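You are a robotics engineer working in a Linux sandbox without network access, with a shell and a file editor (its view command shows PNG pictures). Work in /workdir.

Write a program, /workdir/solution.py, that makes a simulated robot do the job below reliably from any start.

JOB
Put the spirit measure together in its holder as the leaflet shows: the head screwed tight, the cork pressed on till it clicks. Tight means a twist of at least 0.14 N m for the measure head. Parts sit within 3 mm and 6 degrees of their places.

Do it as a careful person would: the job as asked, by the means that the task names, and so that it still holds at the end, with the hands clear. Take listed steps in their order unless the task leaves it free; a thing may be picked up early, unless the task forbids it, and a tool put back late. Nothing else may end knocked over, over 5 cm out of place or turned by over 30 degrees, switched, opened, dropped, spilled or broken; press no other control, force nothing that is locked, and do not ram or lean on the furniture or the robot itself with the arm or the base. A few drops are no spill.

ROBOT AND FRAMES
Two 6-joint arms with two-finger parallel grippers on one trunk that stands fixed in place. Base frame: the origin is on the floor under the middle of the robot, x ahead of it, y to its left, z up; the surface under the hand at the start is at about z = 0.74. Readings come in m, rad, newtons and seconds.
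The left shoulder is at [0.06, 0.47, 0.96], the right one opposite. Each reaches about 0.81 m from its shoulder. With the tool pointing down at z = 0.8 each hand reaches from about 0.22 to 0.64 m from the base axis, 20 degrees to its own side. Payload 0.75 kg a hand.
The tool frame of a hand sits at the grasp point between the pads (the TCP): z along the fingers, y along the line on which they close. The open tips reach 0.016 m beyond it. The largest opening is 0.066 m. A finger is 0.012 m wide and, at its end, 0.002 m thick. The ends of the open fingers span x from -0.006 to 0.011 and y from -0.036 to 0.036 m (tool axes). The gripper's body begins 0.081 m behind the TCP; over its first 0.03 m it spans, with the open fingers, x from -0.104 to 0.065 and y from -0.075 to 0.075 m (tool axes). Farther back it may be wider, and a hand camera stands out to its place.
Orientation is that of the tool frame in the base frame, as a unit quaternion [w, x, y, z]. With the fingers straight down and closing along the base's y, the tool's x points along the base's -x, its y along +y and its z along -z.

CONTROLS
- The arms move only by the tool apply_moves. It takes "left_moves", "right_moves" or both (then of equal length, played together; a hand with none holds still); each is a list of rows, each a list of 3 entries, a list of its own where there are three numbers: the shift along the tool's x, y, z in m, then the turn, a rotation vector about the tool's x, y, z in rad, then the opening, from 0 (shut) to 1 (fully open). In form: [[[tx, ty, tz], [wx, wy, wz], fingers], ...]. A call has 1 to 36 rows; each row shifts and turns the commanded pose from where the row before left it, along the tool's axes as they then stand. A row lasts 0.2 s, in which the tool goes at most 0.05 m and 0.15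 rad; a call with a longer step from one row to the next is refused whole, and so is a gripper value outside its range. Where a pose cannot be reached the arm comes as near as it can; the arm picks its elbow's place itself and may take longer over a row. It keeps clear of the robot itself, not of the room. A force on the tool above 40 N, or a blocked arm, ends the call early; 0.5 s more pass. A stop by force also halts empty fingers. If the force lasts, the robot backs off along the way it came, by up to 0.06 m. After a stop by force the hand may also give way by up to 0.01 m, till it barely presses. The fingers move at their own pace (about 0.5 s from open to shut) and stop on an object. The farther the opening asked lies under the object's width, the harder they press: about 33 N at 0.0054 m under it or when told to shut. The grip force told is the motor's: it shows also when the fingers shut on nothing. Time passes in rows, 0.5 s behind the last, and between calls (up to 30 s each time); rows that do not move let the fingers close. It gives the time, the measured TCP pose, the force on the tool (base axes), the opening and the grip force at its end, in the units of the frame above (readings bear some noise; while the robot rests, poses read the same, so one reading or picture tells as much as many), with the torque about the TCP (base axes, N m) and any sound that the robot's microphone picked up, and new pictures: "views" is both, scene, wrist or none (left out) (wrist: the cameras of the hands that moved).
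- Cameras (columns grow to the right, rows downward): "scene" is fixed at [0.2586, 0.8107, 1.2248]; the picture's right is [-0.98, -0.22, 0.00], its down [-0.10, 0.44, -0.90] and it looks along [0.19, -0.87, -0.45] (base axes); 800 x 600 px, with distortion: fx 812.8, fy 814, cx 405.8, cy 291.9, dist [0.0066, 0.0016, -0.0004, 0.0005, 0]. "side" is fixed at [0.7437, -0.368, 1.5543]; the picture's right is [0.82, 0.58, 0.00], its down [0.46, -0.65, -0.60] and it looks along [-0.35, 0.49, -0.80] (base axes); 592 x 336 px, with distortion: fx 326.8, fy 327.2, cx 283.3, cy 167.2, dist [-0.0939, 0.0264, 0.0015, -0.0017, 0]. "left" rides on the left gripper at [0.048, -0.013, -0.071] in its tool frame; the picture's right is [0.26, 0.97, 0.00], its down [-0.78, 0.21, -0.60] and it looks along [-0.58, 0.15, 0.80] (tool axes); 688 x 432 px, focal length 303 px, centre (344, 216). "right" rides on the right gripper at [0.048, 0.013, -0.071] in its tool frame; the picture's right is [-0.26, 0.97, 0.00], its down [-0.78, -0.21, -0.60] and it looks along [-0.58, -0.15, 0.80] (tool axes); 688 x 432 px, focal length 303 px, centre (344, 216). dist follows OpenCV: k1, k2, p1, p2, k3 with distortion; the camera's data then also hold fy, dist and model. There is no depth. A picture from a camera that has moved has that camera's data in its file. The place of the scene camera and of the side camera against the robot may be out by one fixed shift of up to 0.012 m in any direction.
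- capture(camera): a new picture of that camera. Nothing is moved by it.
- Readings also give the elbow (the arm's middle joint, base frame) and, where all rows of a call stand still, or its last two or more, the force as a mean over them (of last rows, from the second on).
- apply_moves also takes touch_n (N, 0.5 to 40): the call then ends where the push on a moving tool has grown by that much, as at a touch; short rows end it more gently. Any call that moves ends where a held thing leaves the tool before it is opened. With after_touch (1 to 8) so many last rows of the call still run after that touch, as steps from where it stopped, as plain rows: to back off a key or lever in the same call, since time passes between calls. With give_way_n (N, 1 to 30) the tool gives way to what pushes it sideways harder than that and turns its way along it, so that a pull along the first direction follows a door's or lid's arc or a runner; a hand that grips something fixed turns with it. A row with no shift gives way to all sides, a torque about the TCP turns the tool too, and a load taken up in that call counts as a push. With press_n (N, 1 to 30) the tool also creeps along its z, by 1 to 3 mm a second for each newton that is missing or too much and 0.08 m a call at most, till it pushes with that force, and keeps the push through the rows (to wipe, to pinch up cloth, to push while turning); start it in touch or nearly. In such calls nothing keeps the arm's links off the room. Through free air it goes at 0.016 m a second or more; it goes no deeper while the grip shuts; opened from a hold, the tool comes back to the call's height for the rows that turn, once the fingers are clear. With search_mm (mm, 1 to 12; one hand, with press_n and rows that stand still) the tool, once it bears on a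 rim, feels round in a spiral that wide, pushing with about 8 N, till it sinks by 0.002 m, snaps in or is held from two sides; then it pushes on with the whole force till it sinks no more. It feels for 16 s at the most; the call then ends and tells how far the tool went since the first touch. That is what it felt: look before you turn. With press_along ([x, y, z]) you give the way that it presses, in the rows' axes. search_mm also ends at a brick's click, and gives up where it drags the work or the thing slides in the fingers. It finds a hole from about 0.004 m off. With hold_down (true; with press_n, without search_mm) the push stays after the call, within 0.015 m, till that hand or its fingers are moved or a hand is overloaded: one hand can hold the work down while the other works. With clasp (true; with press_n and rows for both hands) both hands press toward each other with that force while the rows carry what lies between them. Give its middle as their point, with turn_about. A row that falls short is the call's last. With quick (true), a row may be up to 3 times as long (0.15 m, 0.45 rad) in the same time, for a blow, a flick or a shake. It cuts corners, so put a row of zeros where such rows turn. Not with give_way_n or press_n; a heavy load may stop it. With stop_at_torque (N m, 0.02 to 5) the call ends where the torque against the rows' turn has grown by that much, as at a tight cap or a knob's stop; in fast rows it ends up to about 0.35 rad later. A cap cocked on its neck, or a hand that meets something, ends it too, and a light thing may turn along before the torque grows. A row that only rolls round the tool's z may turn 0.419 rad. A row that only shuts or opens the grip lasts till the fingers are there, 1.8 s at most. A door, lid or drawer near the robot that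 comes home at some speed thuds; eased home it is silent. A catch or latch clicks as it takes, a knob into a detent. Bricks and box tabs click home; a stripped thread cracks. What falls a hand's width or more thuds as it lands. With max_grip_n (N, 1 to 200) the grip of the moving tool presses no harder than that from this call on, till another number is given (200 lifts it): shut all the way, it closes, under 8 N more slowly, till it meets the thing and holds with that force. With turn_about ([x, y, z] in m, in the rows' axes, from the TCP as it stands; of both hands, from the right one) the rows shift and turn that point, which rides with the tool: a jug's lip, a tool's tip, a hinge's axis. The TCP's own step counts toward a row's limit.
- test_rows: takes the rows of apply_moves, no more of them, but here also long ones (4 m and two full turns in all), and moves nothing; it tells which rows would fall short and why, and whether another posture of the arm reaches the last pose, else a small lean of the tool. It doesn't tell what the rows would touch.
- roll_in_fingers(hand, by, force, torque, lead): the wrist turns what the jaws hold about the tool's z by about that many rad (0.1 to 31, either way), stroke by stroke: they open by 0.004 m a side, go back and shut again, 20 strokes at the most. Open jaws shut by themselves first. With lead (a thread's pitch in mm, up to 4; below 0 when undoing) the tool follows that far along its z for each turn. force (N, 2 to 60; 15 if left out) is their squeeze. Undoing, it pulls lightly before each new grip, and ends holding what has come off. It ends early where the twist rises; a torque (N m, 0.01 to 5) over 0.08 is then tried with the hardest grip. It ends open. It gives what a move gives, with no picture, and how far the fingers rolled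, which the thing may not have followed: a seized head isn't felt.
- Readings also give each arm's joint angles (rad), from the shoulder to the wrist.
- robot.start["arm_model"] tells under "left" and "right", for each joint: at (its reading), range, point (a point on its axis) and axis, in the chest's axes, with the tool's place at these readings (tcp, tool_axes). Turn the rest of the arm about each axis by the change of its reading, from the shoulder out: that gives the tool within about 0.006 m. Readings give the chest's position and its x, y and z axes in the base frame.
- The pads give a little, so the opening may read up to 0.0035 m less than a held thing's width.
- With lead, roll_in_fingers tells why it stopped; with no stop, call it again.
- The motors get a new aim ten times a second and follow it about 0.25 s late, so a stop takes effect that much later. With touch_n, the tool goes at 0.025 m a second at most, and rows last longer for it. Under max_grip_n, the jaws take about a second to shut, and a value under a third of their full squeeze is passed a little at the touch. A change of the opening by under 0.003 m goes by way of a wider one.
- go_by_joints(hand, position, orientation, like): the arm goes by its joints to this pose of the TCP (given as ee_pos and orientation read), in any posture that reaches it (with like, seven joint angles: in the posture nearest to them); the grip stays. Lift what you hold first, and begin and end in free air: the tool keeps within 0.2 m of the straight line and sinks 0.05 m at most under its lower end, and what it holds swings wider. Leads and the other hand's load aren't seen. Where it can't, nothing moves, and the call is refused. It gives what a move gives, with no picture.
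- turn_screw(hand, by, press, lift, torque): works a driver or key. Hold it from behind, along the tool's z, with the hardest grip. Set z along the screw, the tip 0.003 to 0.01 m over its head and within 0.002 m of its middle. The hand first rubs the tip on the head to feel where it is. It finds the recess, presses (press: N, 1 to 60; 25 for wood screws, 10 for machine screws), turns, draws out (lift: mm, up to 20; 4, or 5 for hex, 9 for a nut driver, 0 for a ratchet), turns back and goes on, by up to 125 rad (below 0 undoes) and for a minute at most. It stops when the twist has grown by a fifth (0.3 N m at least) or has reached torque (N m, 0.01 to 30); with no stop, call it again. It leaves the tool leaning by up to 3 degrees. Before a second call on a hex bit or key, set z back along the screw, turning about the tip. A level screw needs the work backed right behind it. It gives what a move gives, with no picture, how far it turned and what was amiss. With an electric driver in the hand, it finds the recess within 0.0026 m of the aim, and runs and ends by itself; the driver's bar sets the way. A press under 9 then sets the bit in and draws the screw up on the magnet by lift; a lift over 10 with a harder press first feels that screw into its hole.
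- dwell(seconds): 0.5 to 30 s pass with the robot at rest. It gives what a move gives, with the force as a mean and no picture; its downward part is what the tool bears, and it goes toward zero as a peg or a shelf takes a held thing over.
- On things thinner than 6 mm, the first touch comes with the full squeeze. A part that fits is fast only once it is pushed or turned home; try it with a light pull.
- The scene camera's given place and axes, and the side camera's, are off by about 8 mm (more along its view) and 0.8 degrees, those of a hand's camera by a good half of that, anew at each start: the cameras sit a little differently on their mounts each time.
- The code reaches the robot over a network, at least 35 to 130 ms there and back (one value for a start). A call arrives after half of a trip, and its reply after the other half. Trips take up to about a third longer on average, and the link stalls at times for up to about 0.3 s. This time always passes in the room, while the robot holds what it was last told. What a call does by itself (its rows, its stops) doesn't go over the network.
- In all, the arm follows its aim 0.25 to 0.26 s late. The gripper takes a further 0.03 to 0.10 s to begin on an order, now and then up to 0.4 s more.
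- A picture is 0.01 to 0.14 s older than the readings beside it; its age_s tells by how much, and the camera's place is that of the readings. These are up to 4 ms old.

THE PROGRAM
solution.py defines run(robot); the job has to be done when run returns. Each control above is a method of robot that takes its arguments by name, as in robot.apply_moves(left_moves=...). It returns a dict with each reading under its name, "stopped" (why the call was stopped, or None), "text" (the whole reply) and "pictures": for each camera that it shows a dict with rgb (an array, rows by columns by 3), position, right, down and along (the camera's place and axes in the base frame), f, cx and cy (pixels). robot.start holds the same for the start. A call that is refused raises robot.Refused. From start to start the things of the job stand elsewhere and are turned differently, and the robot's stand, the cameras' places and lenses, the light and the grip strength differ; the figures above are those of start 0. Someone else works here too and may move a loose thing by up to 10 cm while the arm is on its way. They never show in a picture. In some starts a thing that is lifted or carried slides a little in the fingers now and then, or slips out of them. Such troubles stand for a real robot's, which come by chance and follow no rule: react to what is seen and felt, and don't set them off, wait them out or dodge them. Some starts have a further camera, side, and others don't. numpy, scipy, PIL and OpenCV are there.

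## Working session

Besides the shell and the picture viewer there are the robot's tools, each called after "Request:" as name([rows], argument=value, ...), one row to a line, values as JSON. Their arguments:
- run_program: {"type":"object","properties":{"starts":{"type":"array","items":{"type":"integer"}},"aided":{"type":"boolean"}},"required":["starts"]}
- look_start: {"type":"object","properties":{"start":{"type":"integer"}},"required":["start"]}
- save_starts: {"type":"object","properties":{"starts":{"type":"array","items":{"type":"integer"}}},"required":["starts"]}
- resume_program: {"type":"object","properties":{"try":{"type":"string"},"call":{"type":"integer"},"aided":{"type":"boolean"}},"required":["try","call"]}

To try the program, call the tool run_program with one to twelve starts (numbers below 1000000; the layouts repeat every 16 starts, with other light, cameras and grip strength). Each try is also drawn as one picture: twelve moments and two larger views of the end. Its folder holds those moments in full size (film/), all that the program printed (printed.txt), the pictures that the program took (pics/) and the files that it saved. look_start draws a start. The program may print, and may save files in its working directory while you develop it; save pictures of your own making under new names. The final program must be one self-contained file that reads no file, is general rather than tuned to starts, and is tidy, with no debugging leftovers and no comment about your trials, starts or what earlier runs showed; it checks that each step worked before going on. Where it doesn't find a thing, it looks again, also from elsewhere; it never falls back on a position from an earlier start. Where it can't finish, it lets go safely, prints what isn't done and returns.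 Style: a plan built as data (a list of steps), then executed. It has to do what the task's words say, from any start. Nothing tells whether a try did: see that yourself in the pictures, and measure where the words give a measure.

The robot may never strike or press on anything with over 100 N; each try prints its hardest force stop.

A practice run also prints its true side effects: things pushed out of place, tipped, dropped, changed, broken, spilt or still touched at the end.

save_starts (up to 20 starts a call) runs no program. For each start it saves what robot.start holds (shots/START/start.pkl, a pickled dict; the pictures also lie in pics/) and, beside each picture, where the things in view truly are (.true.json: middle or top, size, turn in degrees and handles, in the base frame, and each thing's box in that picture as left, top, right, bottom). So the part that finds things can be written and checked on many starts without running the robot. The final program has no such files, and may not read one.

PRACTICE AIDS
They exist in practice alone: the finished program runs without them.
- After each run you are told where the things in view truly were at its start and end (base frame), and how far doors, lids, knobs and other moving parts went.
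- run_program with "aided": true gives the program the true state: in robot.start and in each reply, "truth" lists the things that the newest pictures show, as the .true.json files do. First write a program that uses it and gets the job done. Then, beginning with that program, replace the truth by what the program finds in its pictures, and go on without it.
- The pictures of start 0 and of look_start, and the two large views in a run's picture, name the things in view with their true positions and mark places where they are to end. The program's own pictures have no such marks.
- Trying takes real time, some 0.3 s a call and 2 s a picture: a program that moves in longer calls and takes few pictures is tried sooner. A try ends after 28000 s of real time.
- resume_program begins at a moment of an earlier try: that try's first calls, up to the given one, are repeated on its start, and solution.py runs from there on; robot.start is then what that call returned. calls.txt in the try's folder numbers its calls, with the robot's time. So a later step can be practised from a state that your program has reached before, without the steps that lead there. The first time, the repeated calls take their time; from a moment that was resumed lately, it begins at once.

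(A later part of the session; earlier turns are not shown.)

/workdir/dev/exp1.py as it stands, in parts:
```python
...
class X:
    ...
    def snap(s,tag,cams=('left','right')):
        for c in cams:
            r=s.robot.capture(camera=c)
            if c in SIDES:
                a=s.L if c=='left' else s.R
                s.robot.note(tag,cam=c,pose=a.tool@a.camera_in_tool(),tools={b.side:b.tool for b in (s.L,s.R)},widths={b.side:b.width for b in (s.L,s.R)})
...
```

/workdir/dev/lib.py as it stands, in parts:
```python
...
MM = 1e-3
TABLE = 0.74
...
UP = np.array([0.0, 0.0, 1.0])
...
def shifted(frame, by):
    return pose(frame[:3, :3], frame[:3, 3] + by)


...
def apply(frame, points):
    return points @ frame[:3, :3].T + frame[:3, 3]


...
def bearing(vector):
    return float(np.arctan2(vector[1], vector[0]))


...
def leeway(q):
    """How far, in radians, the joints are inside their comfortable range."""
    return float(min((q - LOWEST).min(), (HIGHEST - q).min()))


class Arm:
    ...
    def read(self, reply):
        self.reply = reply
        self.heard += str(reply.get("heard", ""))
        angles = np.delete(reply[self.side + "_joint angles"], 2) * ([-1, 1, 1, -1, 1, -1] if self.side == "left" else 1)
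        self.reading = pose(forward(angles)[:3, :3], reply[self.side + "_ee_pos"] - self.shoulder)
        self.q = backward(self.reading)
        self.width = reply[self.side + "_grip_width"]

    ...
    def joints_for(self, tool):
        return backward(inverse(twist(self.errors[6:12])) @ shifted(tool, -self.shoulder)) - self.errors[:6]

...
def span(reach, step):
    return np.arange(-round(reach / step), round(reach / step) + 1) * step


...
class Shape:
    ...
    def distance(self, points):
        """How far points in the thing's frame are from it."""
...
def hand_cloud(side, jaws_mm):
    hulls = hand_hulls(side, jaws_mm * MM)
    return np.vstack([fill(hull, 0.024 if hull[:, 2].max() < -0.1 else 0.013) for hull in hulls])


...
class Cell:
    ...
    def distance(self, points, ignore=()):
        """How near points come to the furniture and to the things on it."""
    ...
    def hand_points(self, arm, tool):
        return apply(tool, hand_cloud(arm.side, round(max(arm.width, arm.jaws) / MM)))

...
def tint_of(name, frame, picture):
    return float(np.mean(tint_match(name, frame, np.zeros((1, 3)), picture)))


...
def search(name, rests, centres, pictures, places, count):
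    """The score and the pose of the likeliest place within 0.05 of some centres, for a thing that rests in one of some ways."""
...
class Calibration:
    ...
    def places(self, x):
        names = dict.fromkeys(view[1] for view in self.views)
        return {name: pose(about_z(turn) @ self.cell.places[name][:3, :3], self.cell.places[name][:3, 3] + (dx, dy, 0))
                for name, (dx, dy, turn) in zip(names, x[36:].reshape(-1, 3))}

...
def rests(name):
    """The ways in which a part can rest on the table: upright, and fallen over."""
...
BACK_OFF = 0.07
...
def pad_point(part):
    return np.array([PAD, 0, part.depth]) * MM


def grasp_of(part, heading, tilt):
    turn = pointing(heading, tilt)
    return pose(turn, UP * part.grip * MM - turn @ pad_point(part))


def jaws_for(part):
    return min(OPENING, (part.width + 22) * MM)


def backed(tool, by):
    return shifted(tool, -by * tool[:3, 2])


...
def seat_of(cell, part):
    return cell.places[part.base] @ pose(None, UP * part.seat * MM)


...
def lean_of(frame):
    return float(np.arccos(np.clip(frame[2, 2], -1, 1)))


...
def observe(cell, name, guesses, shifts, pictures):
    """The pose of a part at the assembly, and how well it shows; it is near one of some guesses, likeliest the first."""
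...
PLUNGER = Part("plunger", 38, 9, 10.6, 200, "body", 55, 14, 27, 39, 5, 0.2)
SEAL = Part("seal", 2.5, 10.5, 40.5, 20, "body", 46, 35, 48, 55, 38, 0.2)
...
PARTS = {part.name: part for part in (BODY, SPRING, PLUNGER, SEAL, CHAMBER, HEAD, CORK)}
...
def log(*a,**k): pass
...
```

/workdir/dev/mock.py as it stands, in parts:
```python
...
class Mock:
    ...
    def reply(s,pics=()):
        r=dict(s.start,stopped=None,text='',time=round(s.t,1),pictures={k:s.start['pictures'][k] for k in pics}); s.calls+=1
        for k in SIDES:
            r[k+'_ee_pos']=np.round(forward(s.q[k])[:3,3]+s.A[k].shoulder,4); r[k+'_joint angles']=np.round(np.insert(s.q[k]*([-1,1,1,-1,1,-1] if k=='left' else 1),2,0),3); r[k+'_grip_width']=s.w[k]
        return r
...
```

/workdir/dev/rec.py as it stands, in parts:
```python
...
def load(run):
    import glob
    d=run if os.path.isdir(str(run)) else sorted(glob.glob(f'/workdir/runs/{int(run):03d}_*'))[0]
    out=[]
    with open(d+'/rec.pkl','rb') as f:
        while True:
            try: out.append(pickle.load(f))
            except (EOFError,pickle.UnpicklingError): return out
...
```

```bash
cd /workdir/dev; grep -n -A45 "TAKE seal" ../runs/033_start49/log.txt | cut -c1-200 | head -90; grep -n "TINTS" -A6 ../src/40_shapes.py; grep -n "HEIGHT =\|RADIUS =" -A2 ../src/*.py; cat q3.py
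```

```text
90:TAKE seal right lean 0.0 tilt 0.6 cost 0.42
91-  sight seal 0.82 [ 0.4 -0.6  0.1]
92-  sight seal 0.8 [ 0.3 -0.3  0.5]
93-  grip seal True 0.0406 18.5
94-  watch 25 [-0.09  0.21  0.01] own [-0.07 -0.06  0.04]
95-  anchors 16/22 0/0 122/184 79/133 | seal 0.69 132/166 36/50 moved [1.1 2.2 2.2] axis [ 0.05 -0.05] size [0.5 0.5]
96-   TRUE seal [0.53, 0.028, 0.861] -161.0 4 err [ 0.5  5.7 -1.5] body err [-0.9  3.9  0. ] 0
97-  anchors 36/43 0/0 129/192 77/132 | seal 0.62 132/165 28/52 moved [0.2 0.3 0.4] axis [ 0.01 -0.  ] size [0.3 0.6]
98-   TRUE seal [0.528, 0.027, 0.857] -161.0 1 err [ 0.3  5.6 -1. ] body err [-0.9  3.9  0. ] 0
99-  line_up 1 [ 0.001 -0.006 -0.   ] tilt 0.58
100-  land 0.6,-0.3,7.7 -0.4,-0.6,-1.4 rot [-0.  2. -5.]
101-  anchors 56/67 0/0 128/194 78/127 | seal 0.7 128/158 33/47 moved [-1.  -1.1  0.4] axis [0.01 0.  ] size [ 1.9 -0.2]
102-   TRUE seal [0.528, 0.027, 0.85] -161.0 0 err [-0.9  4.8 -0.4] body err [-0.9  3.9  0. ] 0
103-  land 0.0,-0.2,-0.9 rot [ 1. -8. -7.]
104-  down 14 0.0,-0.2,52,0 0.1,-0.5,48,0 1.6,0.2,48,5 2.2,0.1,47,5 -0.1,0.8,43,4 -0.1,0.8,43,6 0.1,0.8,43,6 0.1,0.8,43,6
105-  in False [ 0.1  0.8 42.7] axis [-0.01 -0.01] t 425.3
106-  anchors 55/66 0/0 117/193 77/128 | seal 0.47 90/173 23/46 moved [-2.1 -0.1  1.6] axis [-0.25 -0.3 ] size [ 2.1 -0.7]
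107-   TRUE seal [0.527, 0.027, 0.855] -161.0 28 err [-3.   4.1  0.3] body err [-0.9  5.9  0. ] 0
108-BAD GRIP the seal sits badly in the hand
109-  creep blocked 3.2
110-PUT DOWN seal [0.3182 0.04   0.7546] [ 0.1636 -0.6487]
111-FIT seal left 1.24 tilt 0.48 t 448.0
112:TAKE seal left lean 0.0 tilt 0.48 cost 1.24
113-  sight seal 0.85 [1.1 5.  2.1]
114-  sight seal 0.82 [ 0.   0.4 -0.4]
115-  grip seal False 0.063 0.7
116-LOST seal
117-   REST seal [0.319, 0.042, 0.742] yaw -111.0 tilt 0
118-find again seal [np.float64(0.8275952906656976), np.float64(0.8279534008523252)] [[0.     0.     1.    ]
119- [0.3174 0.0454 0.74  ]]
120-FIT seal left 1.25 tilt 0.48 t 489.1
121:TAKE seal left lean 0.0 tilt 0.48 cost 1.25
122-  sight seal 0.83 [ 1.8 -0.2  1.9]
123-  sight seal 0.81 [ 0.   0.1 -0.4]
124-  grip seal False 0.0638 2.2
125-LOST seal
126-   REST seal [0.319, 0.042, 0.742] yaw -111.0 tilt 0
127-find again seal [np.float64(0.785252698330654), np.float64(0.7891629390739583)] [[0.     0.     1.    ]
128- [0.3192 0.0453 0.74  ]]
129-FIT seal left 1.24 tilt 0.48 t 535.0
130:TAKE seal left lean 0.0 tilt 0.48 cost 1.24
131-  sight seal 0.84 [ 0.1 -0.4  1.8]
132-  sight seal 0.82 [-0.   0.5 -0. ]
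133-  grip seal False 0.0633 0.6
134-LOST seal
135-   REST seal [0.319, 0.042, 0.742] yaw -111.0 tilt 0
136-find again seal [np.float64(0.790949892161945), np.float64(0.727670956690435)] [[0.     0.     1.    ]
137- [0.3193 0.0454 0.74  ]]
138-FIT seal left 1.24 tilt 0.48 t 581.0
139:TAKE seal left lean 0.0 tilt 0.48 cost 1.24
140-  sight seal 0.86 [-0.  -0.2  1.8]
141-  sight seal 0.82 [-0.1  0.3 -0.1]
142-  creep blocked 4.0
143-  grip seal False 0.0627 0.0
144-LOST seal
145-   REST seal [0.319, 0.042, 0.742] yaw -111.0 tilt 0
146-find again seal [np.float64(0.8007433972069151), np.float64(0.7983618800114208)] [[0.     0.     1.    ]
147- [0.3192 0.0454 0.74  ]]
148-FIT seal left 1.25 tilt 0.48 t 628.1
149:TAKE seal left lean 0.0 tilt 0.48 cost 1.25
150-  sight seal 0.84 [-0.2 -0.3  1.6]
151-  sight seal 0.82 [0.3 0.4 0. ]
152-  grip seal False 0.063 0.5
153-LOST seal
154-   REST seal [0.319, 0.042, 0.742] yaw -111.0 tilt 0
155-find again seal [np.float64(0.7837936455159771), np.float64(0.7759107998881304)] [[0.     0.     1.    ]
156- [0.3193 0.0435 0.74  ]]
157-FIT seal left 1.24 tilt 0.48 t 678.4
158:TAKE seal left lean 0.0 tilt 0.48 cost 1.24
159-  sight seal 0.84 [-0.1  1.9  1.7]
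160-  sight seal 0.79 [ 0.1 -0.2  0.3]
161-  grip seal False 0.0619 0.1
162-LOST seal
163-   REST seal [0.319, 0.042, 0.742] yaw -111.0 tilt 0
164-find again seal [np.float64(0.8104969233831347), np.float64(0.8134818328475235)] [[0.     0.     1.    ]
165- [0.3193 0.0453 0.74  ]]
166-FIT seal left 1.24 tilt 0.48 t 727.6
167:TAKE seal left lean 0.0 tilt 0.48 cost 1.24
168-  sight seal 0.84 [-0.  -0.   1.7]
169-  sight seal 0.82 [ 0.1 -0.1  0.2]
170-  grip seal False 0.063 0.3
171-LOST seal
172-   REST seal [0.319, 0.042, 0.742] yaw -111.0 tilt 0
173-find again seal [np.float64(0.828254617680626), np.float64(0.820303697718756)] [[0.     0.     1.    ]
174- [0.3194 0.0451 0.74  ]]
175-FAILED seal the seal does not stay in its place Traceback (most recent call last):
176-  File "solution.py", line 2203, in step
177-    try: action(cell,part)
178-         ~~~~~~^^^^^^^^^^^
179-  File "solution.py", line 1894, in fit_part
75:TINTS = {
76-    "board": ((26, 8), (5.35, 0.07, 0), (0.4, 0.2, 0.1)),
77-    "spring": ((2, 11), (4.5, -0.05, 0), (0.6, 0.18, 0.1)),
78-    "plunger": ((2, 30), (4.2, 0.65, 0.27), (0.8, 0.35, 0.12)),
79-    "seal": ((15.5, 4), (4.4, 1.2, -0.48), (0.7, 0.4, 0.2)),
80-    "chamber": ((10, 18), (4.65, -0.25, 0), (0.7, 0.35, 0.15)),
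81-    "head": ((14, 14), (3.4, 0, -0.03), (0.6, 0.25, 0.15)),
../src/30_vision.py:3:WIRE_RADIUS = 0.6 * MM
../src/30_vision.py-4-
../src/30_vision.py-5-
--
../src/40_shapes.py:84:RADIUS = {"body": 0.02, "spring": 0.006, "plunger": 0.006, "seal": 0.021, "chamber": 0.021, "head": 0.025, "cork": 0.012}
../src/40_shapes.py:85:HEIGHT = {name: max(solid[-1] for solid in SHAPES[name].solids) for name in RADIUS}
../src/40_shapes.py:86:PEG_SPACING, PEG_HEIGHT = 0.061, 0.018
../src/40_shapes.py-87-
../src/40_shapes.py-88-
import sys; sys.path.insert(0,'/workdir/dev')
import lib, snap, glob, re, numpy as np
from lib import *
for d in sorted(glob.glob('/workdir/runs/028*')):
    for f in sorted(glob.glob(d+'/keep/*observe_seal*')):
        O=snap.load(f); c=O['cell']
        if any(a.load for a in c.arms) or len(O['guesses'])>1: continue
        seat=seat_of(c,SEAL); fr,sc=observe(c,'seal',O['guesses'],O['shifts'],O['pictures'])
        print(d[-2:],f[-20:],'score %.2f z %.1f'%(sc,(fr-seat)[2,3]*1e3),[round(float(tint_match('seal',fr,np.zeros((1,3)),p)[0]),2) for p in O['pictures']],[round(float(tint_match('seal',seat,np.zeros((1,3)),p)[0]),2) for p in O['pictures']],flush=True)
    f=sorted(glob.glob(d+'/keep/*observe_plunger*'))[-1]; O=snap.load(f); c=O['cell']; seat=seat_of(c,SEAL)
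    print('     empty cup',[round(float(tint_match('seal',seat,np.zeros((1,3)),p)[0]),2) for p in O['pictures']])
```

```bash
cd /workdir; cat src/40_shapes.py; for s in 52 54 62; do echo == $s; grep -n "DROPPED\|REST\|find again\|TAKE\|FAILED\|LOST\|SEATED\|PUT DOWN" runs/033_start$s/log.txt | cut -c1-170 | head -48; done
```

```text
# ---------------------------------------------------------------- what things look like

def rectangle(a, b, z):
    corners = [(-a, -b, z), (a, -b, z), (a, b, z), (-a, b, z)]
    return list(zip(corners, corners[1:] + corners[:1]))


def block_lines(a, b, bottom, top):
    return rectangle(a, b, bottom) + rectangle(a, b, top) + [(p, p[:2] + (top,)) for p, _ in rectangle(a, b, bottom)]


def walls(a, b, bottom, top):
    return [(p, q, p[:2] + (top,)) for p, q in rectangle(a, b, bottom)]


def lid(a, b, z):
    return [((-a, -b, z), (a, -b, z), (-a, b, z))]


def coil(radius, bottom, top, turns):
    """Points along a spring's wire, which has a flat turn at each end."""
    t = np.arange(-0.9, turns + 0.9, 1 / 64)
    return np.c_[radius * np.cos(2 * np.pi * t), radius * np.sin(2 * np.pi * t), np.interp(t, [0, turns], [bottom, top])]


def finger_edges(sign):
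    lines = [((7.5, 0, 17.1), (-0.5, 0, 17.1)), ((-2.1, 0.1, 15.1), (-26, 6.8, -50)), ((8.6, 2.6, 16), (14.3, 15, -12.5))]
    return Shape(lines=np.multiply(lines, [1, sign, 1]))


FINGER_EDGES = {sign: finger_edges(sign) for sign in (-1, 1)}
FINGER_SECTIONS = [(17, -1.5, 8.5, 0, 2.2), (2, -7, 11.5, 1.5, 8.7), (-14, -13, 15, 3, 15.7), (-30, -19, 19, 4.5, 23),
                   (-41, -23, 27, 5.5, 29), (-54, -28, 29, 7, 33), (-70, -32, 22, 9, 35)]
HAND_BOXES = [((-33, 23), (-75, 75), (-101, -69)), ((-108, -30), (-23, 23), (-142, -102)),
              ((-36, 30), (-28, 28), (-215, -101))]

SHAPES = {
    "holder": Shape(
        lines=rectangle(28.7, 53.7, 7.6) + block_lines(14.5, 37.5, 8, 20) + rectangle(9.5, 32.5, 18) + rectangle(9.5, 32.5, 8),
        faces=lid(28.7, 53.7, 7.6) + walls(14.5, 37.5, 8, 20) + walls(11.5, 34.5, 8, 20) + walls(9.5, 32.5, 8, 18),
        solids=[(29, 54, 0, 9), (14.5, 37.5, 0, 20)]),
    "board": Shape(
        lines=rectangle(99.7, 34.7, 7.7), faces=lid(99.7, 34.7, 7.7), solids=[(100, 35, 0, 8), (72, 8, 0, 21)]),
    "leaflet": Shape(
        lines=[((0, -210, 0), (0, 210, 0)), ((193, -210, 265), (193, 210, 265)),
               ((0, -210, 0), (193, -210, 265)), ((0, 210, 0), (193, 210, 265))],
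        faces=[((0, -210, 0), (0, 210, 0), (193, -210, 265))]),
    "body": Shape(
        profile=[(5.8, 10), (5.8, 24), (24, 40), (24, 55), (22.5, 55), (21.7, 46), (9, 46), (9, 93.6), (7.6, 93.6), (7, 46)],
        rings=[(24.1, 40.2), (24, 55), (22.5, 55.2), (9, 93.6), (7.6, 93.7)], sides=[(24.1, 40, 24.1, 55), (9, 56, 9, 93.6)],
        lines=block_lines(9, 32, 0, 10), faces=lid(9, 32, 10) + walls(9, 32, 0, 10),
        solids=[(9, 32, 0, 10), (24, 26, 56), (9, 0, 94)]),
    "spring": Shape(
        rings=[(5.6, 0.3), (5.6, 21.7)], sides=[(5.5, 0, 5.5, 22)], solids=[(5.8, 0, 22)]),
    "coil": Shape(wires=[coil(5.1, 0.6, 21.4, 5.5)]),
    "plunger": Shape(
        profile=[(0, 0), (2.6, 0), (2.6, 12), (5.8, 14), (5.8, 45), (5.1, 45.6), (0, 45.6)],
        rings=[(2.5, 0.1), (5.8, 14), (5.1, 45.6)], sides=[(2.7, 0, 2.7, 12), (5.85, 14, 5.85, 45)],
        solids=[(2.6, 0, 13), (5.8, 13, 46)]),
    "seal": Shape(
        profile=[(9.7, 0.4), (20.5, 0.4), (20.6, 4.6), (9.7, 4.5), (9.7, 0.4)],
        rings=[(20.5, 0.4), (20.7, 4.8), (9.7, 4.5), (9.7, 0.4)], sides=[(20.6, 0.4, 20.6, 4.8)], solids=[(21, 0, 5)]),
    "chamber": Shape(
        rings=[(21, 0.2), (21, 35.8), (17.8, 35.8)], sides=[(21, 0, 21, 36)], solids=[(21, 0, 36)]),
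    "head": Shape(
        profile=[(0, 0.7), (25, 0.7), (25.3, 6), (25.3, 21), (25, 23.5), (23, 25.6), (6.6, 25.6), (6.6, 49.5), (5.2, 51), (0, 51)],
        rings=[(25, 0.7), (25, 23.5), (23.1, 25.6), (6.7, 49.5), (5.2, 51)], sides=[(25.4, 6, 25.4, 21), (6.7, 26, 6.7, 49.5)],
        solids=[(25.5, 0, 26), (6.5, 0, 51)]),
    "cork": Shape(
        profile=[(6.9, 0), (12.3, 0), (12.3, 9), (9.8, 24), (6.9, 24), (6.9, 0)],
        rings=[(12.3, 0.1), (9.8, 24), (6.9, 24)], sides=[(12.3, 0, 12.3, 9), (12.3, 9, 9.8, 24)], solids=[(12.5, 0, 24)]),
}

# Where a thing's colour shows (radius, height), its brightness, warmth and greenness as logarithms, and their spread.
TINTS = {
    "board": ((26, 8), (5.35, 0.07, 0), (0.4, 0.2, 0.1)),
    "spring": ((2, 11), (4.5, -0.05, 0), (0.6, 0.18, 0.1)),
    "plunger": ((2, 30), (4.2, 0.65, 0.27), (0.8, 0.35, 0.12)),
    "seal": ((15.5, 4), (4.4, 1.2, -0.48), (0.7, 0.4, 0.2)),
    "chamber": ((10, 18), (4.65, -0.25, 0), (0.7, 0.35, 0.15)),
    "head": ((14, 14), (3.4, 0, -0.03), (0.6, 0.25, 0.15)),
    "cork": ((8, 9), (4.4, 0.6, 0.05), (0.6, 0.25, 0.1)),
}
RADIUS = {"body": 0.02, "spring": 0.006, "plunger": 0.006, "seal": 0.021, "chamber": 0.021, "head": 0.025, "cork": 0.012}
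HEIGHT = {name: max(solid[-1] for solid in SHAPES[name].solids) for name in RADIUS}
PEG_SPACING, PEG_HEIGHT = 0.061, 0.018


def hand_hulls(side, jaws):
    """The hand as convex pieces, each given by eight corners in the tool's frame."""
    rims = [lattice(section[1:3], np.add(section[3:], jaws / MM / 2), section[:1]) for section in FINGER_SECTIONS]
    fingers = [np.vstack(pair) * [1, sign, 1] for sign in (-1, 1) for pair in zip(rims, rims[1:])]
    camera = ((38, 66), (-29, -1) if side == "left" else (1, 29), (-98, -67))
    boxes = [np.vstack([lattice(x, y, [end]) for end in z]) for x, y, z in HAND_BOXES + [camera]]
    return np.array(fingers + boxes) * MM


def fill(hull, spacing):
    """Points on the surface of a convex piece."""
    cube = hull.reshape(2, 2, 2, 3)
    lengths = [np.linalg.norm(np.diff(cube, axis=k), axis=-1).max() for k in range(3)]
    steps = lattice(*[np.linspace(0, 1, int(length / spacing) + 2) for length in lengths])
    steps = steps[(steps % 1 == 0).any(1)]
    a, b, c = np.stack([1 - steps, steps], -1).transpose(1, 0, 2)
    return np.einsum("ni,nj,nk,ijkd->nd", a, b, c, cube)


@functools.lru_cache(maxsize=None)
def hand_cloud(side, jaws_mm):
    hulls = hand_hulls(side, jaws_mm * MM)
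    return np.vstack([fill(hull, 0.024 if hull[:, 2].max() < -0.1 else 0.013) for hull in hulls])


def limb_hulls(arm, q):
    """The upper arm and the forearm as convex pieces in the room."""
    elbow, wrist, _ = links(q + arm.errors[:6])
    sideways, hulls = about_z(q[0] + arm.errors[0])[:, 1], []
    for a, b in ((0 * elbow, elbow), (elbow, wrist)):
        rim = lattice([-0.035, 0.035], [-0.04, 0.04]) @ np.array([np.cross(sideways, unit(b - a)), sideways])
        ends = [rim + a + (b - a) * k / 6 for k in range(7)]
        hulls += [np.vstack(pair) for pair in zip(ends, ends[1:])]
    return apply(shifted(twist(arm.errors[6:12]), arm.shoulder), np.array(hulls))
== 52
14:TAKE body right lean 0.0 tilt 0.48 cost 0.11
18:DROPPED body [ 0.5142 -0.0659  0.8825]
24:SEATED (array([-6.7,  2.3,  7.8]), 0.1)
26:TAKE body right lean 0.1 tilt 0.23 cost 0.04
28:LOST body
29:   REST body [0.542, -0.122, 0.765] yaw -3.0 tilt 69
30:find again body [np.float64(0.1953908003769912), np.float64(0.5719425090237629)] [[-0.0604 -0.9301  0.3624]
33:TAKE body right lean 1.2 tilt 0.6 cost 0.43
51:SEATED (array([-0.1, -0.4, -0.8]), 0.01)
54:TAKE spring right lean 0.0 tilt 0.6 cost 1.09
73:SEATED None
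76:TAKE plunger right lean 0.0 tilt 0.35 cost 0.17
80:DROPPED plunger [ 0.4207 -0.1234  0.8809]
82:LOST plunger
83:   REST plunger [0.408, -0.183, 0.746] yaw -127.0 tilt 90
84:find again plunger [np.float64(0.10327042642668206), np.float64(0.3550305263846302)] [[ 0.8121 -0.5835  0.0008]
86:LOST plunger
87:   REST plunger [0.408, -0.183, 0.746] yaw -127.0 tilt 90
88:find again plunger [np.float64(0.11846085098289263), np.float64(0.35337424667440603)] [[ 0.8003 -0.5996  0.0008]
90:LOST plunger
91:   REST plunger [0.408, -0.183, 0.746] yaw -127.0 tilt 90
92:find again plunger [np.float64(0.13000485965859843), np.float64(0.40524269118254064)] [[ 0.7996 -0.6005  0.0008]
94:LOST plunger
95:   REST plunger [0.408, -0.183, 0.746] yaw -127.0 tilt 90
96:find again plunger [np.float64(0.13130431306441082), np.float64(0.4082268950642315)] [[ 0.7938 -0.6082  0.0008]
98:LOST plunger
99:   REST plunger [0.408, -0.183, 0.746] yaw -127.0 tilt 90
100:find again plunger [np.float64(0.0860760633339751), np.float64(0.392258310077706)] [[ 0.7895 -0.6137  0.0008]
102:LOST plunger
103:   REST plunger [0.408, -0.183, 0.746] yaw -127.0 tilt 90
104:find again plunger [np.float64(0.19199193821641114), np.float64(0.36217023804492365)] [[ 0.7928 -0.6095  0.0008]
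106:LOST plunger
107:   REST plunger [0.408, -0.183, 0.746] yaw -127.0 tilt 90
108:find again plunger [np.float64(0.10608951453597601), np.float64(0.4445283281054955)] [[ 0.7937 -0.6083  0.0008]
110:LOST plunger
111:   REST plunger [0.408, -0.183, 0.746] yaw -127.0 tilt 90
112:find again plunger [np.float64(0.15650129022544537), np.float64(0.35748415675648704)] [[ 0.7956 -0.6059  0.0008]
114:FAILED plunger the plunger does not stay in its place Traceback (most recent call last):
125:   REST plunger [0.408, -0.183, 0.746] yaw -127.0 tilt 90
128:TAKE seal right lean 0.0 tilt 0.23 cost 0.19
149:SEATED (array([-0.3, -0.5, -0. ]), 0.01)
152:TAKE chamber left lean 0.0 tilt 0.6 cost 0.36
156:DROPPED chamber [0.478  0.0008 0.8893]
158:LOST chamber
159:   REST chamber [0.499, 0.015, 0.761] yaw 15.0 tilt 90
160:find again chamber [np.float64(0.2755908529482939), np.float64(0.473080390029853)] [[-0.2651  0.9642  0.0008]
163:TAKE chamber left lean 1.57 tilt 0.98 cost 1.07
181:SEATED (array([ 1. , -0.6,  0.6]), 0.0)
== 54
14:TAKE body left lean 0.0 tilt 0.6 cost 0.17
32:SEATED None
33:LOST body
34:   REST body [0.486, 0.09, 0.787] yaw -82.0 tilt 0
35:find again body [np.float64(0.483298079537938), np.float64(0.27863319942996695)] [[0.     0.     1.    ]
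38:TAKE body left lean 0.0 tilt 0.48 cost 0.2
56:SEATED (array([ 0.6, -0.7, -1.2]), 0.02)
59:TAKE spring right lean 0.0 tilt 0.35 cost 0.22
78:SEATED None
81:TAKE plunger right lean 0.0 tilt 0.35 cost 0.11
85:DROPPED plunger [ 0.4802 -0.0754  0.8939]
87:LOST plunger
88:   REST plunger [0.484, -0.083, 0.763] yaw -61.0 tilt 0
89:find again plunger [np.float64(0.6009102422724325), np.float64(0.2568573923578327)] [[ 0.      0.      1.    ]
92:TAKE plunger right lean 0.0 tilt 0.35 cost 0.2
110:SEATED (array([ 0.5, -0.5, -0.7]), 0.01)
113:TAKE seal right lean 0.0 tilt 0.35 cost 0.24
134:SEATED (array([-0.4, -0.1, -0.1]), 0.01)
137:TAKE chamber left lean 0.0 tilt 0.6 cost 0.28
141:DROPPED chamber [0.3921 0.0615 0.8622]
143:LOST chamber
144:   REST chamber [0.366, 0.097, 0.766] yaw 57.0 tilt 35
145:find again chamber [np.float64(0.21107231820673436), np.float64(0.26191148475679105)] [[ 0.9999  0.016   0.0008]
147:find again chamber [np.float64(0.2612335093719202), np.float64(0.25008981712369033)] [[0.    0.    1.   ]
149:find again chamber [np.float64(0.28182425439155234), np.float64(0.35951223175681574)] [[ 0.9999  0.015   0.0008]
152:TAKE chamber right lean 1.57 tilt 0.98 cost 0.9
154:LOST chamber
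155:   REST chamber [0.366, 0.097, 0.766] yaw 57.0 tilt 35
156:find again chamber [np.float64(0.15111053267679958), np.float64(0.23914030896674313)] [[-0.1852 -0.9827  0.0008]
158:find again chamber [np.float64(0.2502185190282488), np.float64(0.2970755194211291)] [[-1.     -0.0067  0.0008]
160:find again chamber [np.float64(0.2629533894901743), np.float64(0.3279583465341892)] [[-1.     -0.0033  0.0008]
162:FAILED chamber the chamber is not to be seen Traceback (most recent call last):
200:   REST chamber [0.366, 0.097, 0.766] yaw 57.0 tilt 35
203:TAKE head left lean 0.0 tilt 0.48 cost 0.24
207:DROPPED head [ 0.4763 -0.028   0.9393]
212:SEATED (array([ 1.6,  3.7, -1.4]), 0.01)
214:TAKE head right lean 0.01 tilt 0.35 cost 0.13
232:SEATED (array([ 0.1, -0.1,  0.1]), 0.01)
235:TAKE cork right lean 0.0 tilt 0.35 cost 0.22
239:DROPPED cork [ 0.5206 -0.1564  0.8492]
241:LOST cork
242:   REST cork [0.49, -0.188, 0.752] yaw 128.0 tilt 99
243:find again cork [np.float64(0.29328013606467485), np.float64(0.30143229444388125)] [[ 0.      0.      1.    ]
245:find again cork [np.float64(0.2791586101924496), np.float64(0.4862286306281819)] [[-0.8512 -0.5189 -0.0791]
247:LOST cork
248:   REST cork [0.49, -0.188, 0.752] yaw 128.0 tilt 99
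249:find again cork [np.float64(0.21520461855745024), np.float64(0.23125200373462168)] [[ 0.      0.      1.    ]
251:find again cork [np.float64(0.2612751550366139), np.float64(0.4677759440402482)] [[-0.8623 -0.5002 -0.0791]
== 62
11:TAKE spring right lean 0.0 tilt 0.35 cost 0.4
15:PUT DOWN spring [0.3606 0.0004 0.739 ] [0.0046 0.0093]
16:TAKE plunger right lean 0.0 tilt 0.23 cost 0.03
20:PUT DOWN plunger [ 0.3597 -0.0798  0.739 ] [-0.0009 -0.0096]
24:TAKE body right lean 0.0 tilt 0.6 cost 0.26
28:DROPPED body [ 0.5163 -0.0841  0.8854]
34:SEATED (array([-0.4, -2.8,  0.8]), 0.16)
36:TAKE body right lean 0.16 tilt 0.35 cost 0.04
38:LOST body
39:   REST body [0.613, -0.085, 0.765] yaw -67.0 tilt 69
40:find again body [np.float64(0.22758621714772811), np.float64(0.5304136128641566)] [[ 0.8591  0.3615  0.3624]
42:TAKE body right lean 1.2 tilt 1.95 cost 2.39
44:LOST body
45:   REST body [0.613, -0.085, 0.765] yaw -67.0 tilt 69
46:find again body [np.float64(0.16538553794226052), np.float64(0.4862642168079139)] [[ 0.8541  0.373   0.3624]
48:TAKE body right lean 1.2 tilt 1.95 cost 2.61
51:LOST body
52:   REST body [0.613, -0.085, 0.765] yaw -67.0 tilt 69
53:find again body [np.float64(0.22304252811810538), np.float64(0.5292735470246311)] [[ 0.8548  0.3715  0.3624]
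55:TAKE body right lean 1.2 tilt 1.95 cost 2.6
57:LOST body
58:   REST body [0.613, -0.085, 0.765] yaw -67.0 tilt 69
59:find again body [np.float64(0.20866809409363835), np.float64(0.5060898404074374)] [[ 0.8624  0.3535  0.3624]
61:TAKE body right lean 1.2 tilt 1.95 cost 2.45
63:LOST body
64:   REST body [0.613, -0.085, 0.765] yaw -67.0 tilt 69
65:find again body [np.float64(0.22910653103504913), np.float64(0.5536781145252634)] [[ 0.8552  0.3705  0.3624]
67:TAKE body right lean 1.2 tilt 1.95 cost 2.61
69:LOST body
70:   REST body [0.613, -0.085, 0.765] yaw -67.0 tilt 69
71:find again body [np.float64(0.20428772958649322), np.float64(0.5387573056776928)] [[ 0.8611  0.3567  0.3624]
73:TAKE body right lean 1.2 tilt 1.95 cost 2.49
75:LOST body
76:   REST body [0.613, -0.085, 0.765] yaw -67.0 tilt 69
77:find again body [np.float64(0.2171819933679828), np.float64(0.5283765518761313)] [[ 0.8556  0.3697  0.3624]
79:FAILED body the body does not stay in its place Traceback (most recent call last):
90:   REST body [0.613, -0.085, 0.765] yaw -67.0 tilt 69
```

```bash
cd /workdir/dev; ls ../runs/033_start49/keep | grep -n "sight_up_seal" | head; cat > z3.py <<'E'
import rec, snap, glob, numpy as np
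from lib import *
np.set_printoptions(precision=4,suppress=True,linewidth=200)
R=rec.load('../runs/033_start49')
f=sorted(glob.glob('../runs/033_start49/keep/*sight_up_seal*'))[3]
D=snap.load(f); cell=D['cell']; arm=cell.arms[0]; t0=arm.reply['time']
print(cell.places['seal'][:3,3]); n=0
for name,kw,rep in R:
    if isinstance(rep,dict) and 'left_ee_pos' in rep and rep['time']>=t0:
        arm.read(rep); n+=1
        print(name, rep['time'], apply(arm.tool,pad_point(SEAL)), 'tips', round(cell.hand_points(arm,arm.tool)[:,2].min(),4), rep['left_contact_force'], rep['left_grip_width'])
        if n>17: break
E
PYTHONPATH=.:$PYTHONPATH python z3.py
cat > z4.py <<'E'
import lib, snap, glob, re, sys, numpy as np
from lib import *
lib.log=lambda *a,**k:None
for d in sorted(glob.glob('/workdir/runs/032*'))+sorted(glob.glob('/workdir/runs/033*'))+sorted(glob.glob('/workdir/runs/028*')):
    for f in sorted(glob.glob(d+'/keep/*observe_plunger*')):
        O=snap.load(f); c=O['cell']
        if any(a.load for a in c.arms) or len(O['guesses'])>1: continue
        seat=seat_of(c,PLUNGER); fr,sc=observe(c,'plunger',O['guesses'],O['shifts'],O['pictures'])
        up=shifted(fr,UP*0.013)
        print(d[-11:],f[-24:-20],'score %.2f'%sc,np.round((fr-seat)[:3,3]*1e3,1),[round(tint_of('plunger',up,p),2) for p in O['pictures']],flush=True)
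E
PYTHONPATH=.:$PYTHONPATH timeout 200 python z4.py
```

```text
28:028_sight_up_seal.pkl
29:029_sight_up_seal.pkl
34:034_sight_up_seal.pkl
35:035_sight_up_seal.pkl
37:037_sight_up_seal.pkl
38:038_sight_up_seal.pkl
40:040_sight_up_seal.pkl
41:041_sight_up_seal.pkl
43:043_sight_up_seal.pkl
44:044_sight_up_seal.pkl
[0.3194 0.045  0.7421]
apply_moves 458.3 [0.3255 0.0568 0.7715] tips 0.763 [-3.0, 4.3, 2.3] 0.063
apply_moves 459.7 [0.3228 0.0498 0.7577] tips 0.7492 [-2.7, 4.4, 2.4] 0.063
apply_moves 460.7 [0.3202 0.047  0.7527] tips 0.7443 [-4.1, 4.2, 2.5] 0.063
apply_moves 461.5 [0.3201 0.046  0.7516] tips 0.7431 [-3.0, 4.7, 3.6] 0.063
apply_moves 462.3 [0.3211 0.0453 0.7518] tips 0.7431 [3.9, 1.8, 11.8] 0.0633
apply_moves 463.1 [0.3212 0.0456 0.7519] tips 0.7431 [4.9, 1.6, 12.7] 0.063
apply_moves 463.9 [0.3212 0.0456 0.752 ] tips 0.7431 [3.9, 4.1, 14.4] 0.0633
apply_moves 464.7 [0.3212 0.0456 0.752 ] tips 0.7431 [5.9, 3.5, 15.8] 0.0633
apply_moves 465.5 [0.3212 0.0456 0.752 ] tips 0.7431 [4.5, 4.0, 16.1] 0.0633
apply_moves 466.3 [0.3214 0.0455 0.752 ] tips 0.7429 [4.1, 4.4, 18.0] 0.0633
apply_moves 467.1 [0.3214 0.0456 0.7521] tips 0.7429 [5.1, 5.4, 19.8] 0.0633
apply_moves 467.9 [0.3214 0.0457 0.7522] tips 0.7428 [4.9, 4.8, 20.3] 0.0633
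apply_moves 468.8 [0.3214 0.0457 0.7523] tips 0.7429 [5.2, 6.4, 20.5] 0.0633
apply_moves 469.6 [0.3213 0.0458 0.7524] tips 0.7429 [5.3, 7.8, 22.9] 0.0633
apply_moves 470.4 [0.3213 0.0458 0.7525] tips 0.7428 [5.4, 8.0, 25.2] 0.063
apply_moves 471.6 [0.3213 0.046  0.7525] tips 0.7429 [6.6, 8.6, 25.5] 0.063
apply_moves 473.4 [0.3218 0.0772 0.7974] tips 0.7887 [4.0, -4.6, -4.6] 0.063
apply_moves 476.0 [0.3855 0.1662 0.9079] tips 0.9006 [-1.4, 0.0, -3.5] 0.0661
032_start64 /023 score 0.31 [-1.3 -0.4 -0.1] [0.61, 0.49]
032_start64 /024 score 0.34 [-3.  -1.1  0.8] [0.13, 0.49]
032_start65 /025 score 0.35 [ 0.5  0.7 -1.3] [0.53, 0.17]
032_start66 /028 score 0.36 [ 0.8 -1.  -0.8] [0.52, 0.22]
032_start67 /023 score 0.42 [ 0.3  0.6 -0.9] [0.31, 0.3]
032_start68 /023 score 0.38 [ 0.5  0.9 -0.8] [0.35, 0.13]
032_start70 /023 score 0.44 [ 0.   0.9 -1.1] [0.26, 0.47]
032_start71 /023 score 0.35 [ 0.2  0.1 -1. ] [0.3, 0.28]
032_start72 /026 score 0.35 [-0.7  0.2 -1.1] [0.08, 0.3]
032_start73 /034 score 0.41 [-0.5  0.2 -0.9] [0.62, 0.38]
032_start74 /030 score 0.37 [ 0.2  0.1 -1. ] [0.44, 0.29]
033_start49 /025 score 0.23 [-0.1 -0.1 -0.5] [0.01, 0.01]
033_start49 /026 score 0.31 [-0.9 -0.9 -6.7] [0.0, 0.0]
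033_start53 /020 score 0.23 [-1.7 -0.5  0.8] [0.01, 0.0]
033_start53 /021 score 0.40 [ 1.4 -0.9 -3.6] [0.02, 0.0]
033_start54 /035 score 0.38 [ 0.5 -0.3 -0.7] [0.58, 0.34]
033_start56 /035 score 0.35 [-0.4 -0.1 -0.8] [0.52, 0.36]
033_start61 /033 score 0.17 [ 0.4 -0.5 19.9] [0.01, 0.0]
033_start61 /034 score 0.18 [ 0.4  0.8 -1. ] [0.01, 0.02]
033_start61 /035 score 0.22 [-1.5 -0.4 19.7] [0.01, 0.0]
028_start48 /023 score 0.48 [-0.6  1.  -1.1] [0.87, 0.37]
028_start50 /030 score 0.32 [ 0.4  0.6 -0.7] [0.22, 0.22]
028_start51 /023 score 0.46 [ 0.3  0.2 -1.1] [0.79, 0.3]
028_start53 /025 score 0.33 [-0.3  0.3 -0.4] [0.36, 0.2]
028_start55 /049 score 0.35 [ 1.2 -0.3 -2.4] [0.67, 0.39]
028_start58 /029 score 0.36 [-0.1  0.6 -0.7] [0.82, 0.21]
028_start59 /023 score 0.43 [ 0.2 -0.6 -0.9] [0.22, 0.62]
028_start60 /023 score 0.42 [ 0.7  1.1 -0.9] [0.24, 0.38]
028_start61 /031 score 0.39 [-0.5 -0.7 -1. ] [0.81, 0.5]
028_start63 /040 score 0.29 [-0.2  0.2 -0.7] [0.54, 0.28]
028_start63 /041 score 0.33 [ 0.1  0.  -1. ] [0.32, 0.34]
```

```bash
cd /workdir/dev; cat > z5.py <<'E'
import lib, snap, glob, re, sys, numpy as np
from lib import *
np.set_printoptions(precision=3,suppress=True,linewidth=200)
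lib.log=lambda *a,**k:None
for d,name,c,ax in (('52','plunger',(0.408,-0.183),(0.8,-0.6,0)),('54','cork',(0.49,-0.188),(-0.85,-0.52,-0.08))):
    f=sorted(glob.glob(f'/workdir/runs/033_start{d}/keep/*find_{name}*'))[-1]; O=snap.load(f); cell=O['cell']
    sc,fr=search(name,rests(name)[1],np.array([c]),O['pictures'],cell.places,3)
    print(d,sc,fr[:3,3],fr[:3,2],{k:v[:2,3] for k,v in cell.places.items()})
    cell.places[name]=place=fr; part=PARTS[name]
    h=bearing(place[2,:3])+np.pi
    for arm in cell.arms:
      for tilt in lean_of(place)+span(0.9,0.3):
        tool=place@grasp_of(part,h,tilt)
        cloud=hand_cloud(arm.side, round(jaws_for(part)/MM)); ends=cloud[:,2]>-0.012
        print(arm.side,round(tilt,2),'z',tool[:3,2],'slack %.2f'%min(leeway(arm.joints_for(one)) for one in [tool,shifted(tool,UP*.04),backed(tool,BACK_OFF)]),
          'ends %.3f'%cell.distance(apply(tool,cloud[ends]),[name,'table']),'rest %.3f'%cell.distance(apply(tool,cloud[~ends]),[name]),'sunk %.3f'%(TABLE-apply(tool,cloud[ends])[:,2].min()),arm.joints_for(tool))
E
PYTHONPATH=.:$PYTHONPATH timeout 200 python z5.py; grep -n "def pointing" -A8 ../src/10_geometry.py; sed -n 24,62p ../runs/033_start62/log.txt | cut -c1-200
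```

```text
52 0.350827895406326 [ 0.379 -0.167  0.746] [ 0.794 -0.608  0.001] {'holder': array([ 0.469, -0.068]), 'leaflet': array([ 0.601, -0.193]), 'board': array([ 0.5  , -0.284]), 'seal': array([ 0.498, -0.346]), 'cork': array([ 0.401, -0.199]), 'head': array([0.324, 0.033]), 'chamber': array([0.476, 0.109]), 'body': array([ 0.469, -0.068]), 'spring': array([ 0.469, -0.068])}
left 0.67 z [-0.622  0.476 -0.622] slack -0.42 ends -0.006 rest -0.012 sunk 0.003 [-1.005  1.472  0.198 -0.376  2.249 -0.49 ]
left 0.97 z [-0.448  0.343 -0.825] slack -0.42 ends -0.006 rest 0.003 sunk 0.003 [-1.024  1.427  0.198 -0.238  2.016 -0.434]
left 1.27 z [-0.235  0.18  -0.955] slack -0.42 ends -0.007 rest 0.004 sunk 0.003 [-1.049  1.396  0.198 -0.119  1.768 -0.418]
left 1.57 z [ 0. -0. -1.] slack -0.42 ends -0.007 rest 0.005 sunk 0.002 [-1.081  1.384  0.198 -0.001  1.504 -0.436]
left 1.87 z [ 0.235 -0.18  -0.955] slack -0.42 ends -0.007 rest 0.003 sunk 0.003 [-1.118  1.398  0.198  0.138  1.224 -0.495]
left 2.17 z [ 0.448 -0.343 -0.825] slack -0.42 ends -0.007 rest 0.003 sunk 0.004 [-1.157  1.441  0.198  0.333  0.936 -0.623]
left 2.47 z [ 0.622 -0.476 -0.622] slack -0.42 ends -0.006 rest 0.002 sunk 0.003 [-1.193  1.514  0.198  0.659  0.667 -0.893]
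right 0.67 z [-0.622  0.476 -0.622] slack 0.14 ends -0.006 rest -0.012 sunk 0.003 [0.359 1.005 1.281 0.699 1.425 0.716]
right 0.97 z [-0.448  0.343 -0.825] slack 0.30 ends -0.006 rest 0.003 sunk 0.003 [0.438 0.844 1.449 0.531 1.163 0.809]
right 1.27 z [-0.235  0.18  -0.955] slack 0.42 ends -0.007 rest 0.004 sunk 0.003 [0.545 0.724 1.584 0.304 0.925 1.006]
right 1.57 z [ 0. -0. -1.] slack 0.46 ends -0.007 rest 0.005 sunk 0.002 [ 0.673  0.656  1.681 -0.036  0.76   1.347]
right 1.87 z [ 0.235 -0.18  -0.955] slack 0.43 ends -0.007 rest 0.003 sunk 0.003 [ 0.81   0.652  1.733 -0.468  0.731  1.797]
right 2.17 z [ 0.448 -0.343 -0.825] slack 0.43 ends -0.007 rest 0.003 sunk 0.004 [ 0.939  0.712  1.737 -0.84   0.853  2.192]
right 2.47 z [ 0.622 -0.476 -0.622] slack 0.31 ends -0.006 rest 0.002 sunk 0.003 [ 1.044  0.828  1.692 -1.08   1.067  2.448]
54 0.45605255343809303 [ 0.494 -0.189  0.752] [-0.857 -0.51  -0.079] {'holder': array([ 0.476, -0.027]), 'leaflet': array([ 0.653, -0.023]), 'board': array([ 0.37 , -0.169]), 'body': array([ 0.476, -0.027]), 'spring': array([ 0.476, -0.027]), 'plunger': array([ 0.476, -0.027]), 'seal': array([ 0.476, -0.027]), 'chamber': array([ 0.476, -0.027]), 'head': array([ 0.476, -0.027])}
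left 0.75 z [ 0.673  0.401 -0.622] slack -0.42 ends 0.043 rest -0.006 sunk -0.003 [-1.224  1.478  0.204  0.968  1.665  1.385]
left 1.05 z [ 0.485  0.289 -0.825] slack -0.42 ends 0.044 rest 0.022 sunk -0.003 [-1.168  1.424  0.204  0.68   1.617  1.448]
left 1.35 z [ 0.254  0.151 -0.955] slack -0.42 ends 0.048 rest 0.029 sunk -0.003 [-1.099  1.388  0.204  0.385  1.59   1.524]
left 1.65 z [-0.  0. -1.] slack -0.42 ends 0.053 rest 0.035 sunk -0.004 [-1.021  1.375  0.204  0.086  1.586  1.605]
left 1.95 z [-0.254 -0.151 -0.955] slack -0.42 ends 0.058 rest 0.031 sunk -0.003 [-0.942  1.384  0.204 -0.211  1.606  1.683]
left 2.25 z [-0.485 -0.289 -0.825] slack -0.42 ends 0.059 rest 0.024 sunk -0.002 [-0.871  1.416  0.204 -0.503  1.647  1.751]
left 2.55 z [-0.673 -0.401 -0.622] slack -0.42 ends 0.058 rest 0.010 sunk -0.003 [-0.814  1.466  0.204 -0.788  1.706  1.802]
right 0.75 z [ 0.673  0.401 -0.622] slack -0.75 ends 0.043 rest -0.006 sunk -0.003 [ 0.612  0.667  2.108 -3.047  0.49  -0.062]
right 1.05 z [ 0.485  0.289 -0.825] slack -0.31 ends 0.044 rest 0.022 sunk -0.003 [ 0.604  0.606  1.953 -2.086 -0.01  -1.029]
right 1.35 z [ 0.254  0.151 -0.955] slack -0.29 ends 0.048 rest 0.029 sunk -0.003 [ 0.597  0.65   1.707 -0.036  0.436 -3.082]
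right 1.65 z [-0.  0. -1.] slack -0.31 ends 0.053 rest 0.035 sunk -0.004 [ 0.591  0.787  1.381 -0.005  0.924 -3.114]
right 1.95 z [-0.254 -0.151 -0.955] slack -0.32 ends 0.058 rest 0.031 sunk -0.003 [ 0.586  1.021  0.939  0.007  1.433 -3.122]
right 2.25 z [-0.485 -0.289 -0.825] slack -0.43 ends 0.059 rest 0.024 sunk -0.002 [ 0.583  1.43   0.194  0.019  2.068 -3.117]
right 2.55 z [-0.673 -0.401 -0.622] slack -0.43 ends 0.058 rest 0.010 sunk -0.003 [ 0.58   1.489  0.194  0.031  2.309 -3.112]
60:def pointing(heading, tilt):
61-    """The tool's orientation with level jaws, tilted from straight down toward a heading."""
62-    return about_z(heading) @ about_y(np.pi - tilt)
63-
64-
65-def norm(vector):
66-    return float(np.linalg.norm(vector))
67-
68-
TAKE body right lean 0.0 tilt 0.6 cost 0.26
  sight body 0.59 [ 0.3 -0.9 -0.2]
  sight body 0.69 [ 0.3 -0.2 -0.2]
  grip body True 0.0171 32.9
DROPPED body [ 0.5163 -0.0841  0.8854]
SLIPPED
  watch 25 [-0.2   0.04  0.06] own [ 0.01 -0.06  0.23]
  anchors 194/212 0/0 | body 0.37 93/245 0/0 moved [-0.4 -2.8  0.8] axis [0.09 0.13] size [0.5 0. ]
  anchors 154/176 0/0 | body 0.35 87/244 0/0 moved [0.4 0.2 0.7] axis [-0. -0.] size [0.4 0. ]
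   TRUE body [0.613, -0.085, 0.765] -67.0 69 err [-132.1  -28.6   30.2] body err [-0. -0.  0.] 69
SEATED (array([-0.4, -2.8,  0.8]), 0.16)
FIT body right 0.04 tilt 0.35 t 204.8
TAKE body right lean 0.16 tilt 0.35 cost 0.04
  sight body 0.11 [-4.5  7.9 -0. ]
LOST body
   REST body [0.613, -0.085, 0.765] yaw -67.0 tilt 69
find again body [np.float64(0.22758621714772811), np.float64(0.5304136128641566)] [[ 0.8591  0.3615  0.3624]
 [ 0.566  -0.0921  0.7484]]
TAKE body right lean 1.2 tilt 1.95 cost 2.39
  sight body 0.21 [-3.8  4.5  0.3]
LOST body
   REST body [0.613, -0.085, 0.765] yaw -67.0 tilt 69
find again body [np.float64(0.16538553794226052), np.float64(0.4862642168079139)] [[ 0.8541  0.373   0.3624]
 [ 0.5698 -0.0992  0.7484]]
TAKE body right lean 1.2 tilt 1.95 cost 2.61
  sight body 0.31 [-1.7  1.9 -0.3]
  sight body 0.24 [-3.6  4.1  0.5]
LOST body
   REST body [0.613, -0.085, 0.765] yaw -67.0 tilt 69
find again body [np.float64(0.22304252811810538), np.float64(0.5292735470246311)] [[ 0.8548  0.3715  0.3624]
 [ 0.569  -0.0986  0.7484]]
TAKE body right lean 1.2 tilt 1.95 cost 2.6
  sight body 0.29 [-0.9  1.9 -0.3]
LOST body
   REST body [0.613, -0.085, 0.765] yaw -67.0 tilt 69
find again body [np.float64(0.20866809409363835), np.float64(0.5060898404074374)] [[ 0.8624  0.3535  0.3624]
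 [ 0.5696 -0.0985  0.7484]]
TAKE body right lean 1.2 tilt 1.95 cost 2.45
  sight body 0.27 [-2.   1.1  0. ]
```

```bash
cd /workdir; cat > dev/z6.py <<'E'
import glob,re,collections
S=collections.defaultdict(list)
for lg in sorted(glob.glob('/workdir/runs/0[23][2348]_*/log.txt')):
    if not re.search(r'/0(24|28|32|33)_',lg): continue
    L=open(lg).read().split('\n')
    for i,l in enumerate(L):
        if l.startswith(('SEATED (','SCREWED')):
            k=i-1
            if 'TRUE' not in L[k]: continue
            m=re.search(r'TRUE (\w+) .*? (\d+) err \[(.*?)\] body err \[(.*?)\]',L[k])
            sc=[]
            while k>0 and ('TRUE' in L[k] and k==i-1 or 'anchors' in L[k]):
                mm=re.search(r'\| (\w+) ([\d.]+) ',L[k])
                if mm: sc.append(float(mm[2]))
                k-=1
            if not m or not sc: continue
            e=[float(x) for x in m[3].split()]
            bad=max(map(abs,e))>9
            S[m[1],bad].append((max(sc),lg[14:25]))
for k in sorted(S): print(k,len(S[k]),sorted(S[k])[:7] if not k[1] else S[k], 'median',sorted(S[k])[len(S[k])//2][0])
E
python dev/z6.py; grep -n "REST body" runs/033_start5[19]/log.txt | head; ls runs/033_start5[19]/keep | grep find
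```

```text
('body', False) 32 [(0.52, '028_start55'), (0.53, '024_start22'), (0.53, '024_start24'), (0.54, '024_start31'), (0.54, '024_start37'), (0.54, '028_start63'), (0.55, '024_start25')] median 0.57
('body', True) 6 [(0.49, '024_start20'), (0.59, '032_start68'), (0.37, '033_start52'), (0.64, '033_start52'), (0.3, '033_start61'), (0.37, '033_start62')] median 0.49
('chamber', False) 27 [(0.46, '028_start55'), (0.51, '024_start30'), (0.55, '024_start25'), (0.58, '028_start48'), (0.58, '032_start64'), (0.6, '024_start24'), (0.62, '024_start22')] median 0.66
('chamber', True) 4 [(0.55, '024_start20'), (0.7, '032_start68'), (0.66, '033_start52'), (0.33, '033_start61')] median 0.66
('cork', False) 26 [(0.59, '032_start65'), (0.63, '032_start64'), (0.65, '032_start72'), (0.67, '024_start24'), (0.69, '028_start50'), (0.7, '024_start22'), (0.71, '024_start30')] median 0.73
('cork', True) 3 [(0.76, '024_start20'), (0.75, '032_start68'), (0.74, '033_start52')] median 0.75
('head', False) 52 [(0.43, '033_start54'), (0.46, '028_start59'), (0.58, '032_start72'), (0.61, '032_start64'), (0.61, '032_start64'), (0.61, '032_start72'), (0.62, '024_start24')] median 0.68
('head', True) 5 [(0.61, '024_start20'), (0.6, '024_start20'), (0.68, '032_start68'), (0.65, '032_start68'), (0.69, '033_start52')] median 0.65
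('plunger', False) 28 [(0.3, '028_start53'), (0.33, '024_start22'), (0.33, '024_start24'), (0.33, '024_start29'), (0.33, '028_start63'), (0.34, '028_start50'), (0.35, '028_start55')] median 0.39
('plunger', True) 4 [(0.34, '024_start20'), (0.38, '032_start68'), (0.36, '033_start49'), (0.4, '033_start53')] median 0.38
('seal', False) 29 [(0.52, '028_start61'), (0.56, '024_start22'), (0.56, '028_start50'), (0.56, '028_start63'), (0.56, '032_start64'), (0.58, '028_start53'), (0.58, '028_start58')] median 0.6
('seal', True) 3 [(0.49, '024_start20'), (0.58, '032_start68'), (0.63, '033_start52')] median 0.58
('spring', True) 1 [(0.32, '024_start27')] median 0.32
runs/033_start51/log.txt:34:   REST body [0.506, 0.049, 0.782] yaw -88.0 tilt 40
runs/033_start51/log.txt:42:   REST body [0.506, 0.049, 0.782] yaw -88.0 tilt 40
runs/033_start51/log.txt:50:   REST body [0.506, 0.049, 0.782] yaw -88.0 tilt 40
runs/033_start51/log.txt:56:   REST body [0.506, 0.049, 0.782] yaw -88.0 tilt 40
runs/033_start51/log.txt:64:   REST body [0.506, 0.049, 0.782] yaw -88.0 tilt 40
runs/033_start51/log.txt:103:   REST body [0.506, 0.049, 0.782] yaw -88.0 tilt 40
runs/033_start59/log.txt:22:   REST body [0.464, 0.294, 0.766] yaw 121.0 tilt 99
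runs/033_start59/log.txt:75:   REST body [0.464, 0.294, 0.766] yaw 121.0 tilt 99
011_find_body.pkl
012_find_body.pkl
014_find_body.pkl
015_find_body.pkl
016_find_body.pkl
017_find_body.pkl
018_find_body.pkl
019_find_body.pkl
020_find_body.pkl
021_find_body.pkl
022_find_body.pkl
023_find_body.pkl
024_find_body.pkl
005_find_body.pkl
006_find_body.pkl
007_find_body.pkl
```

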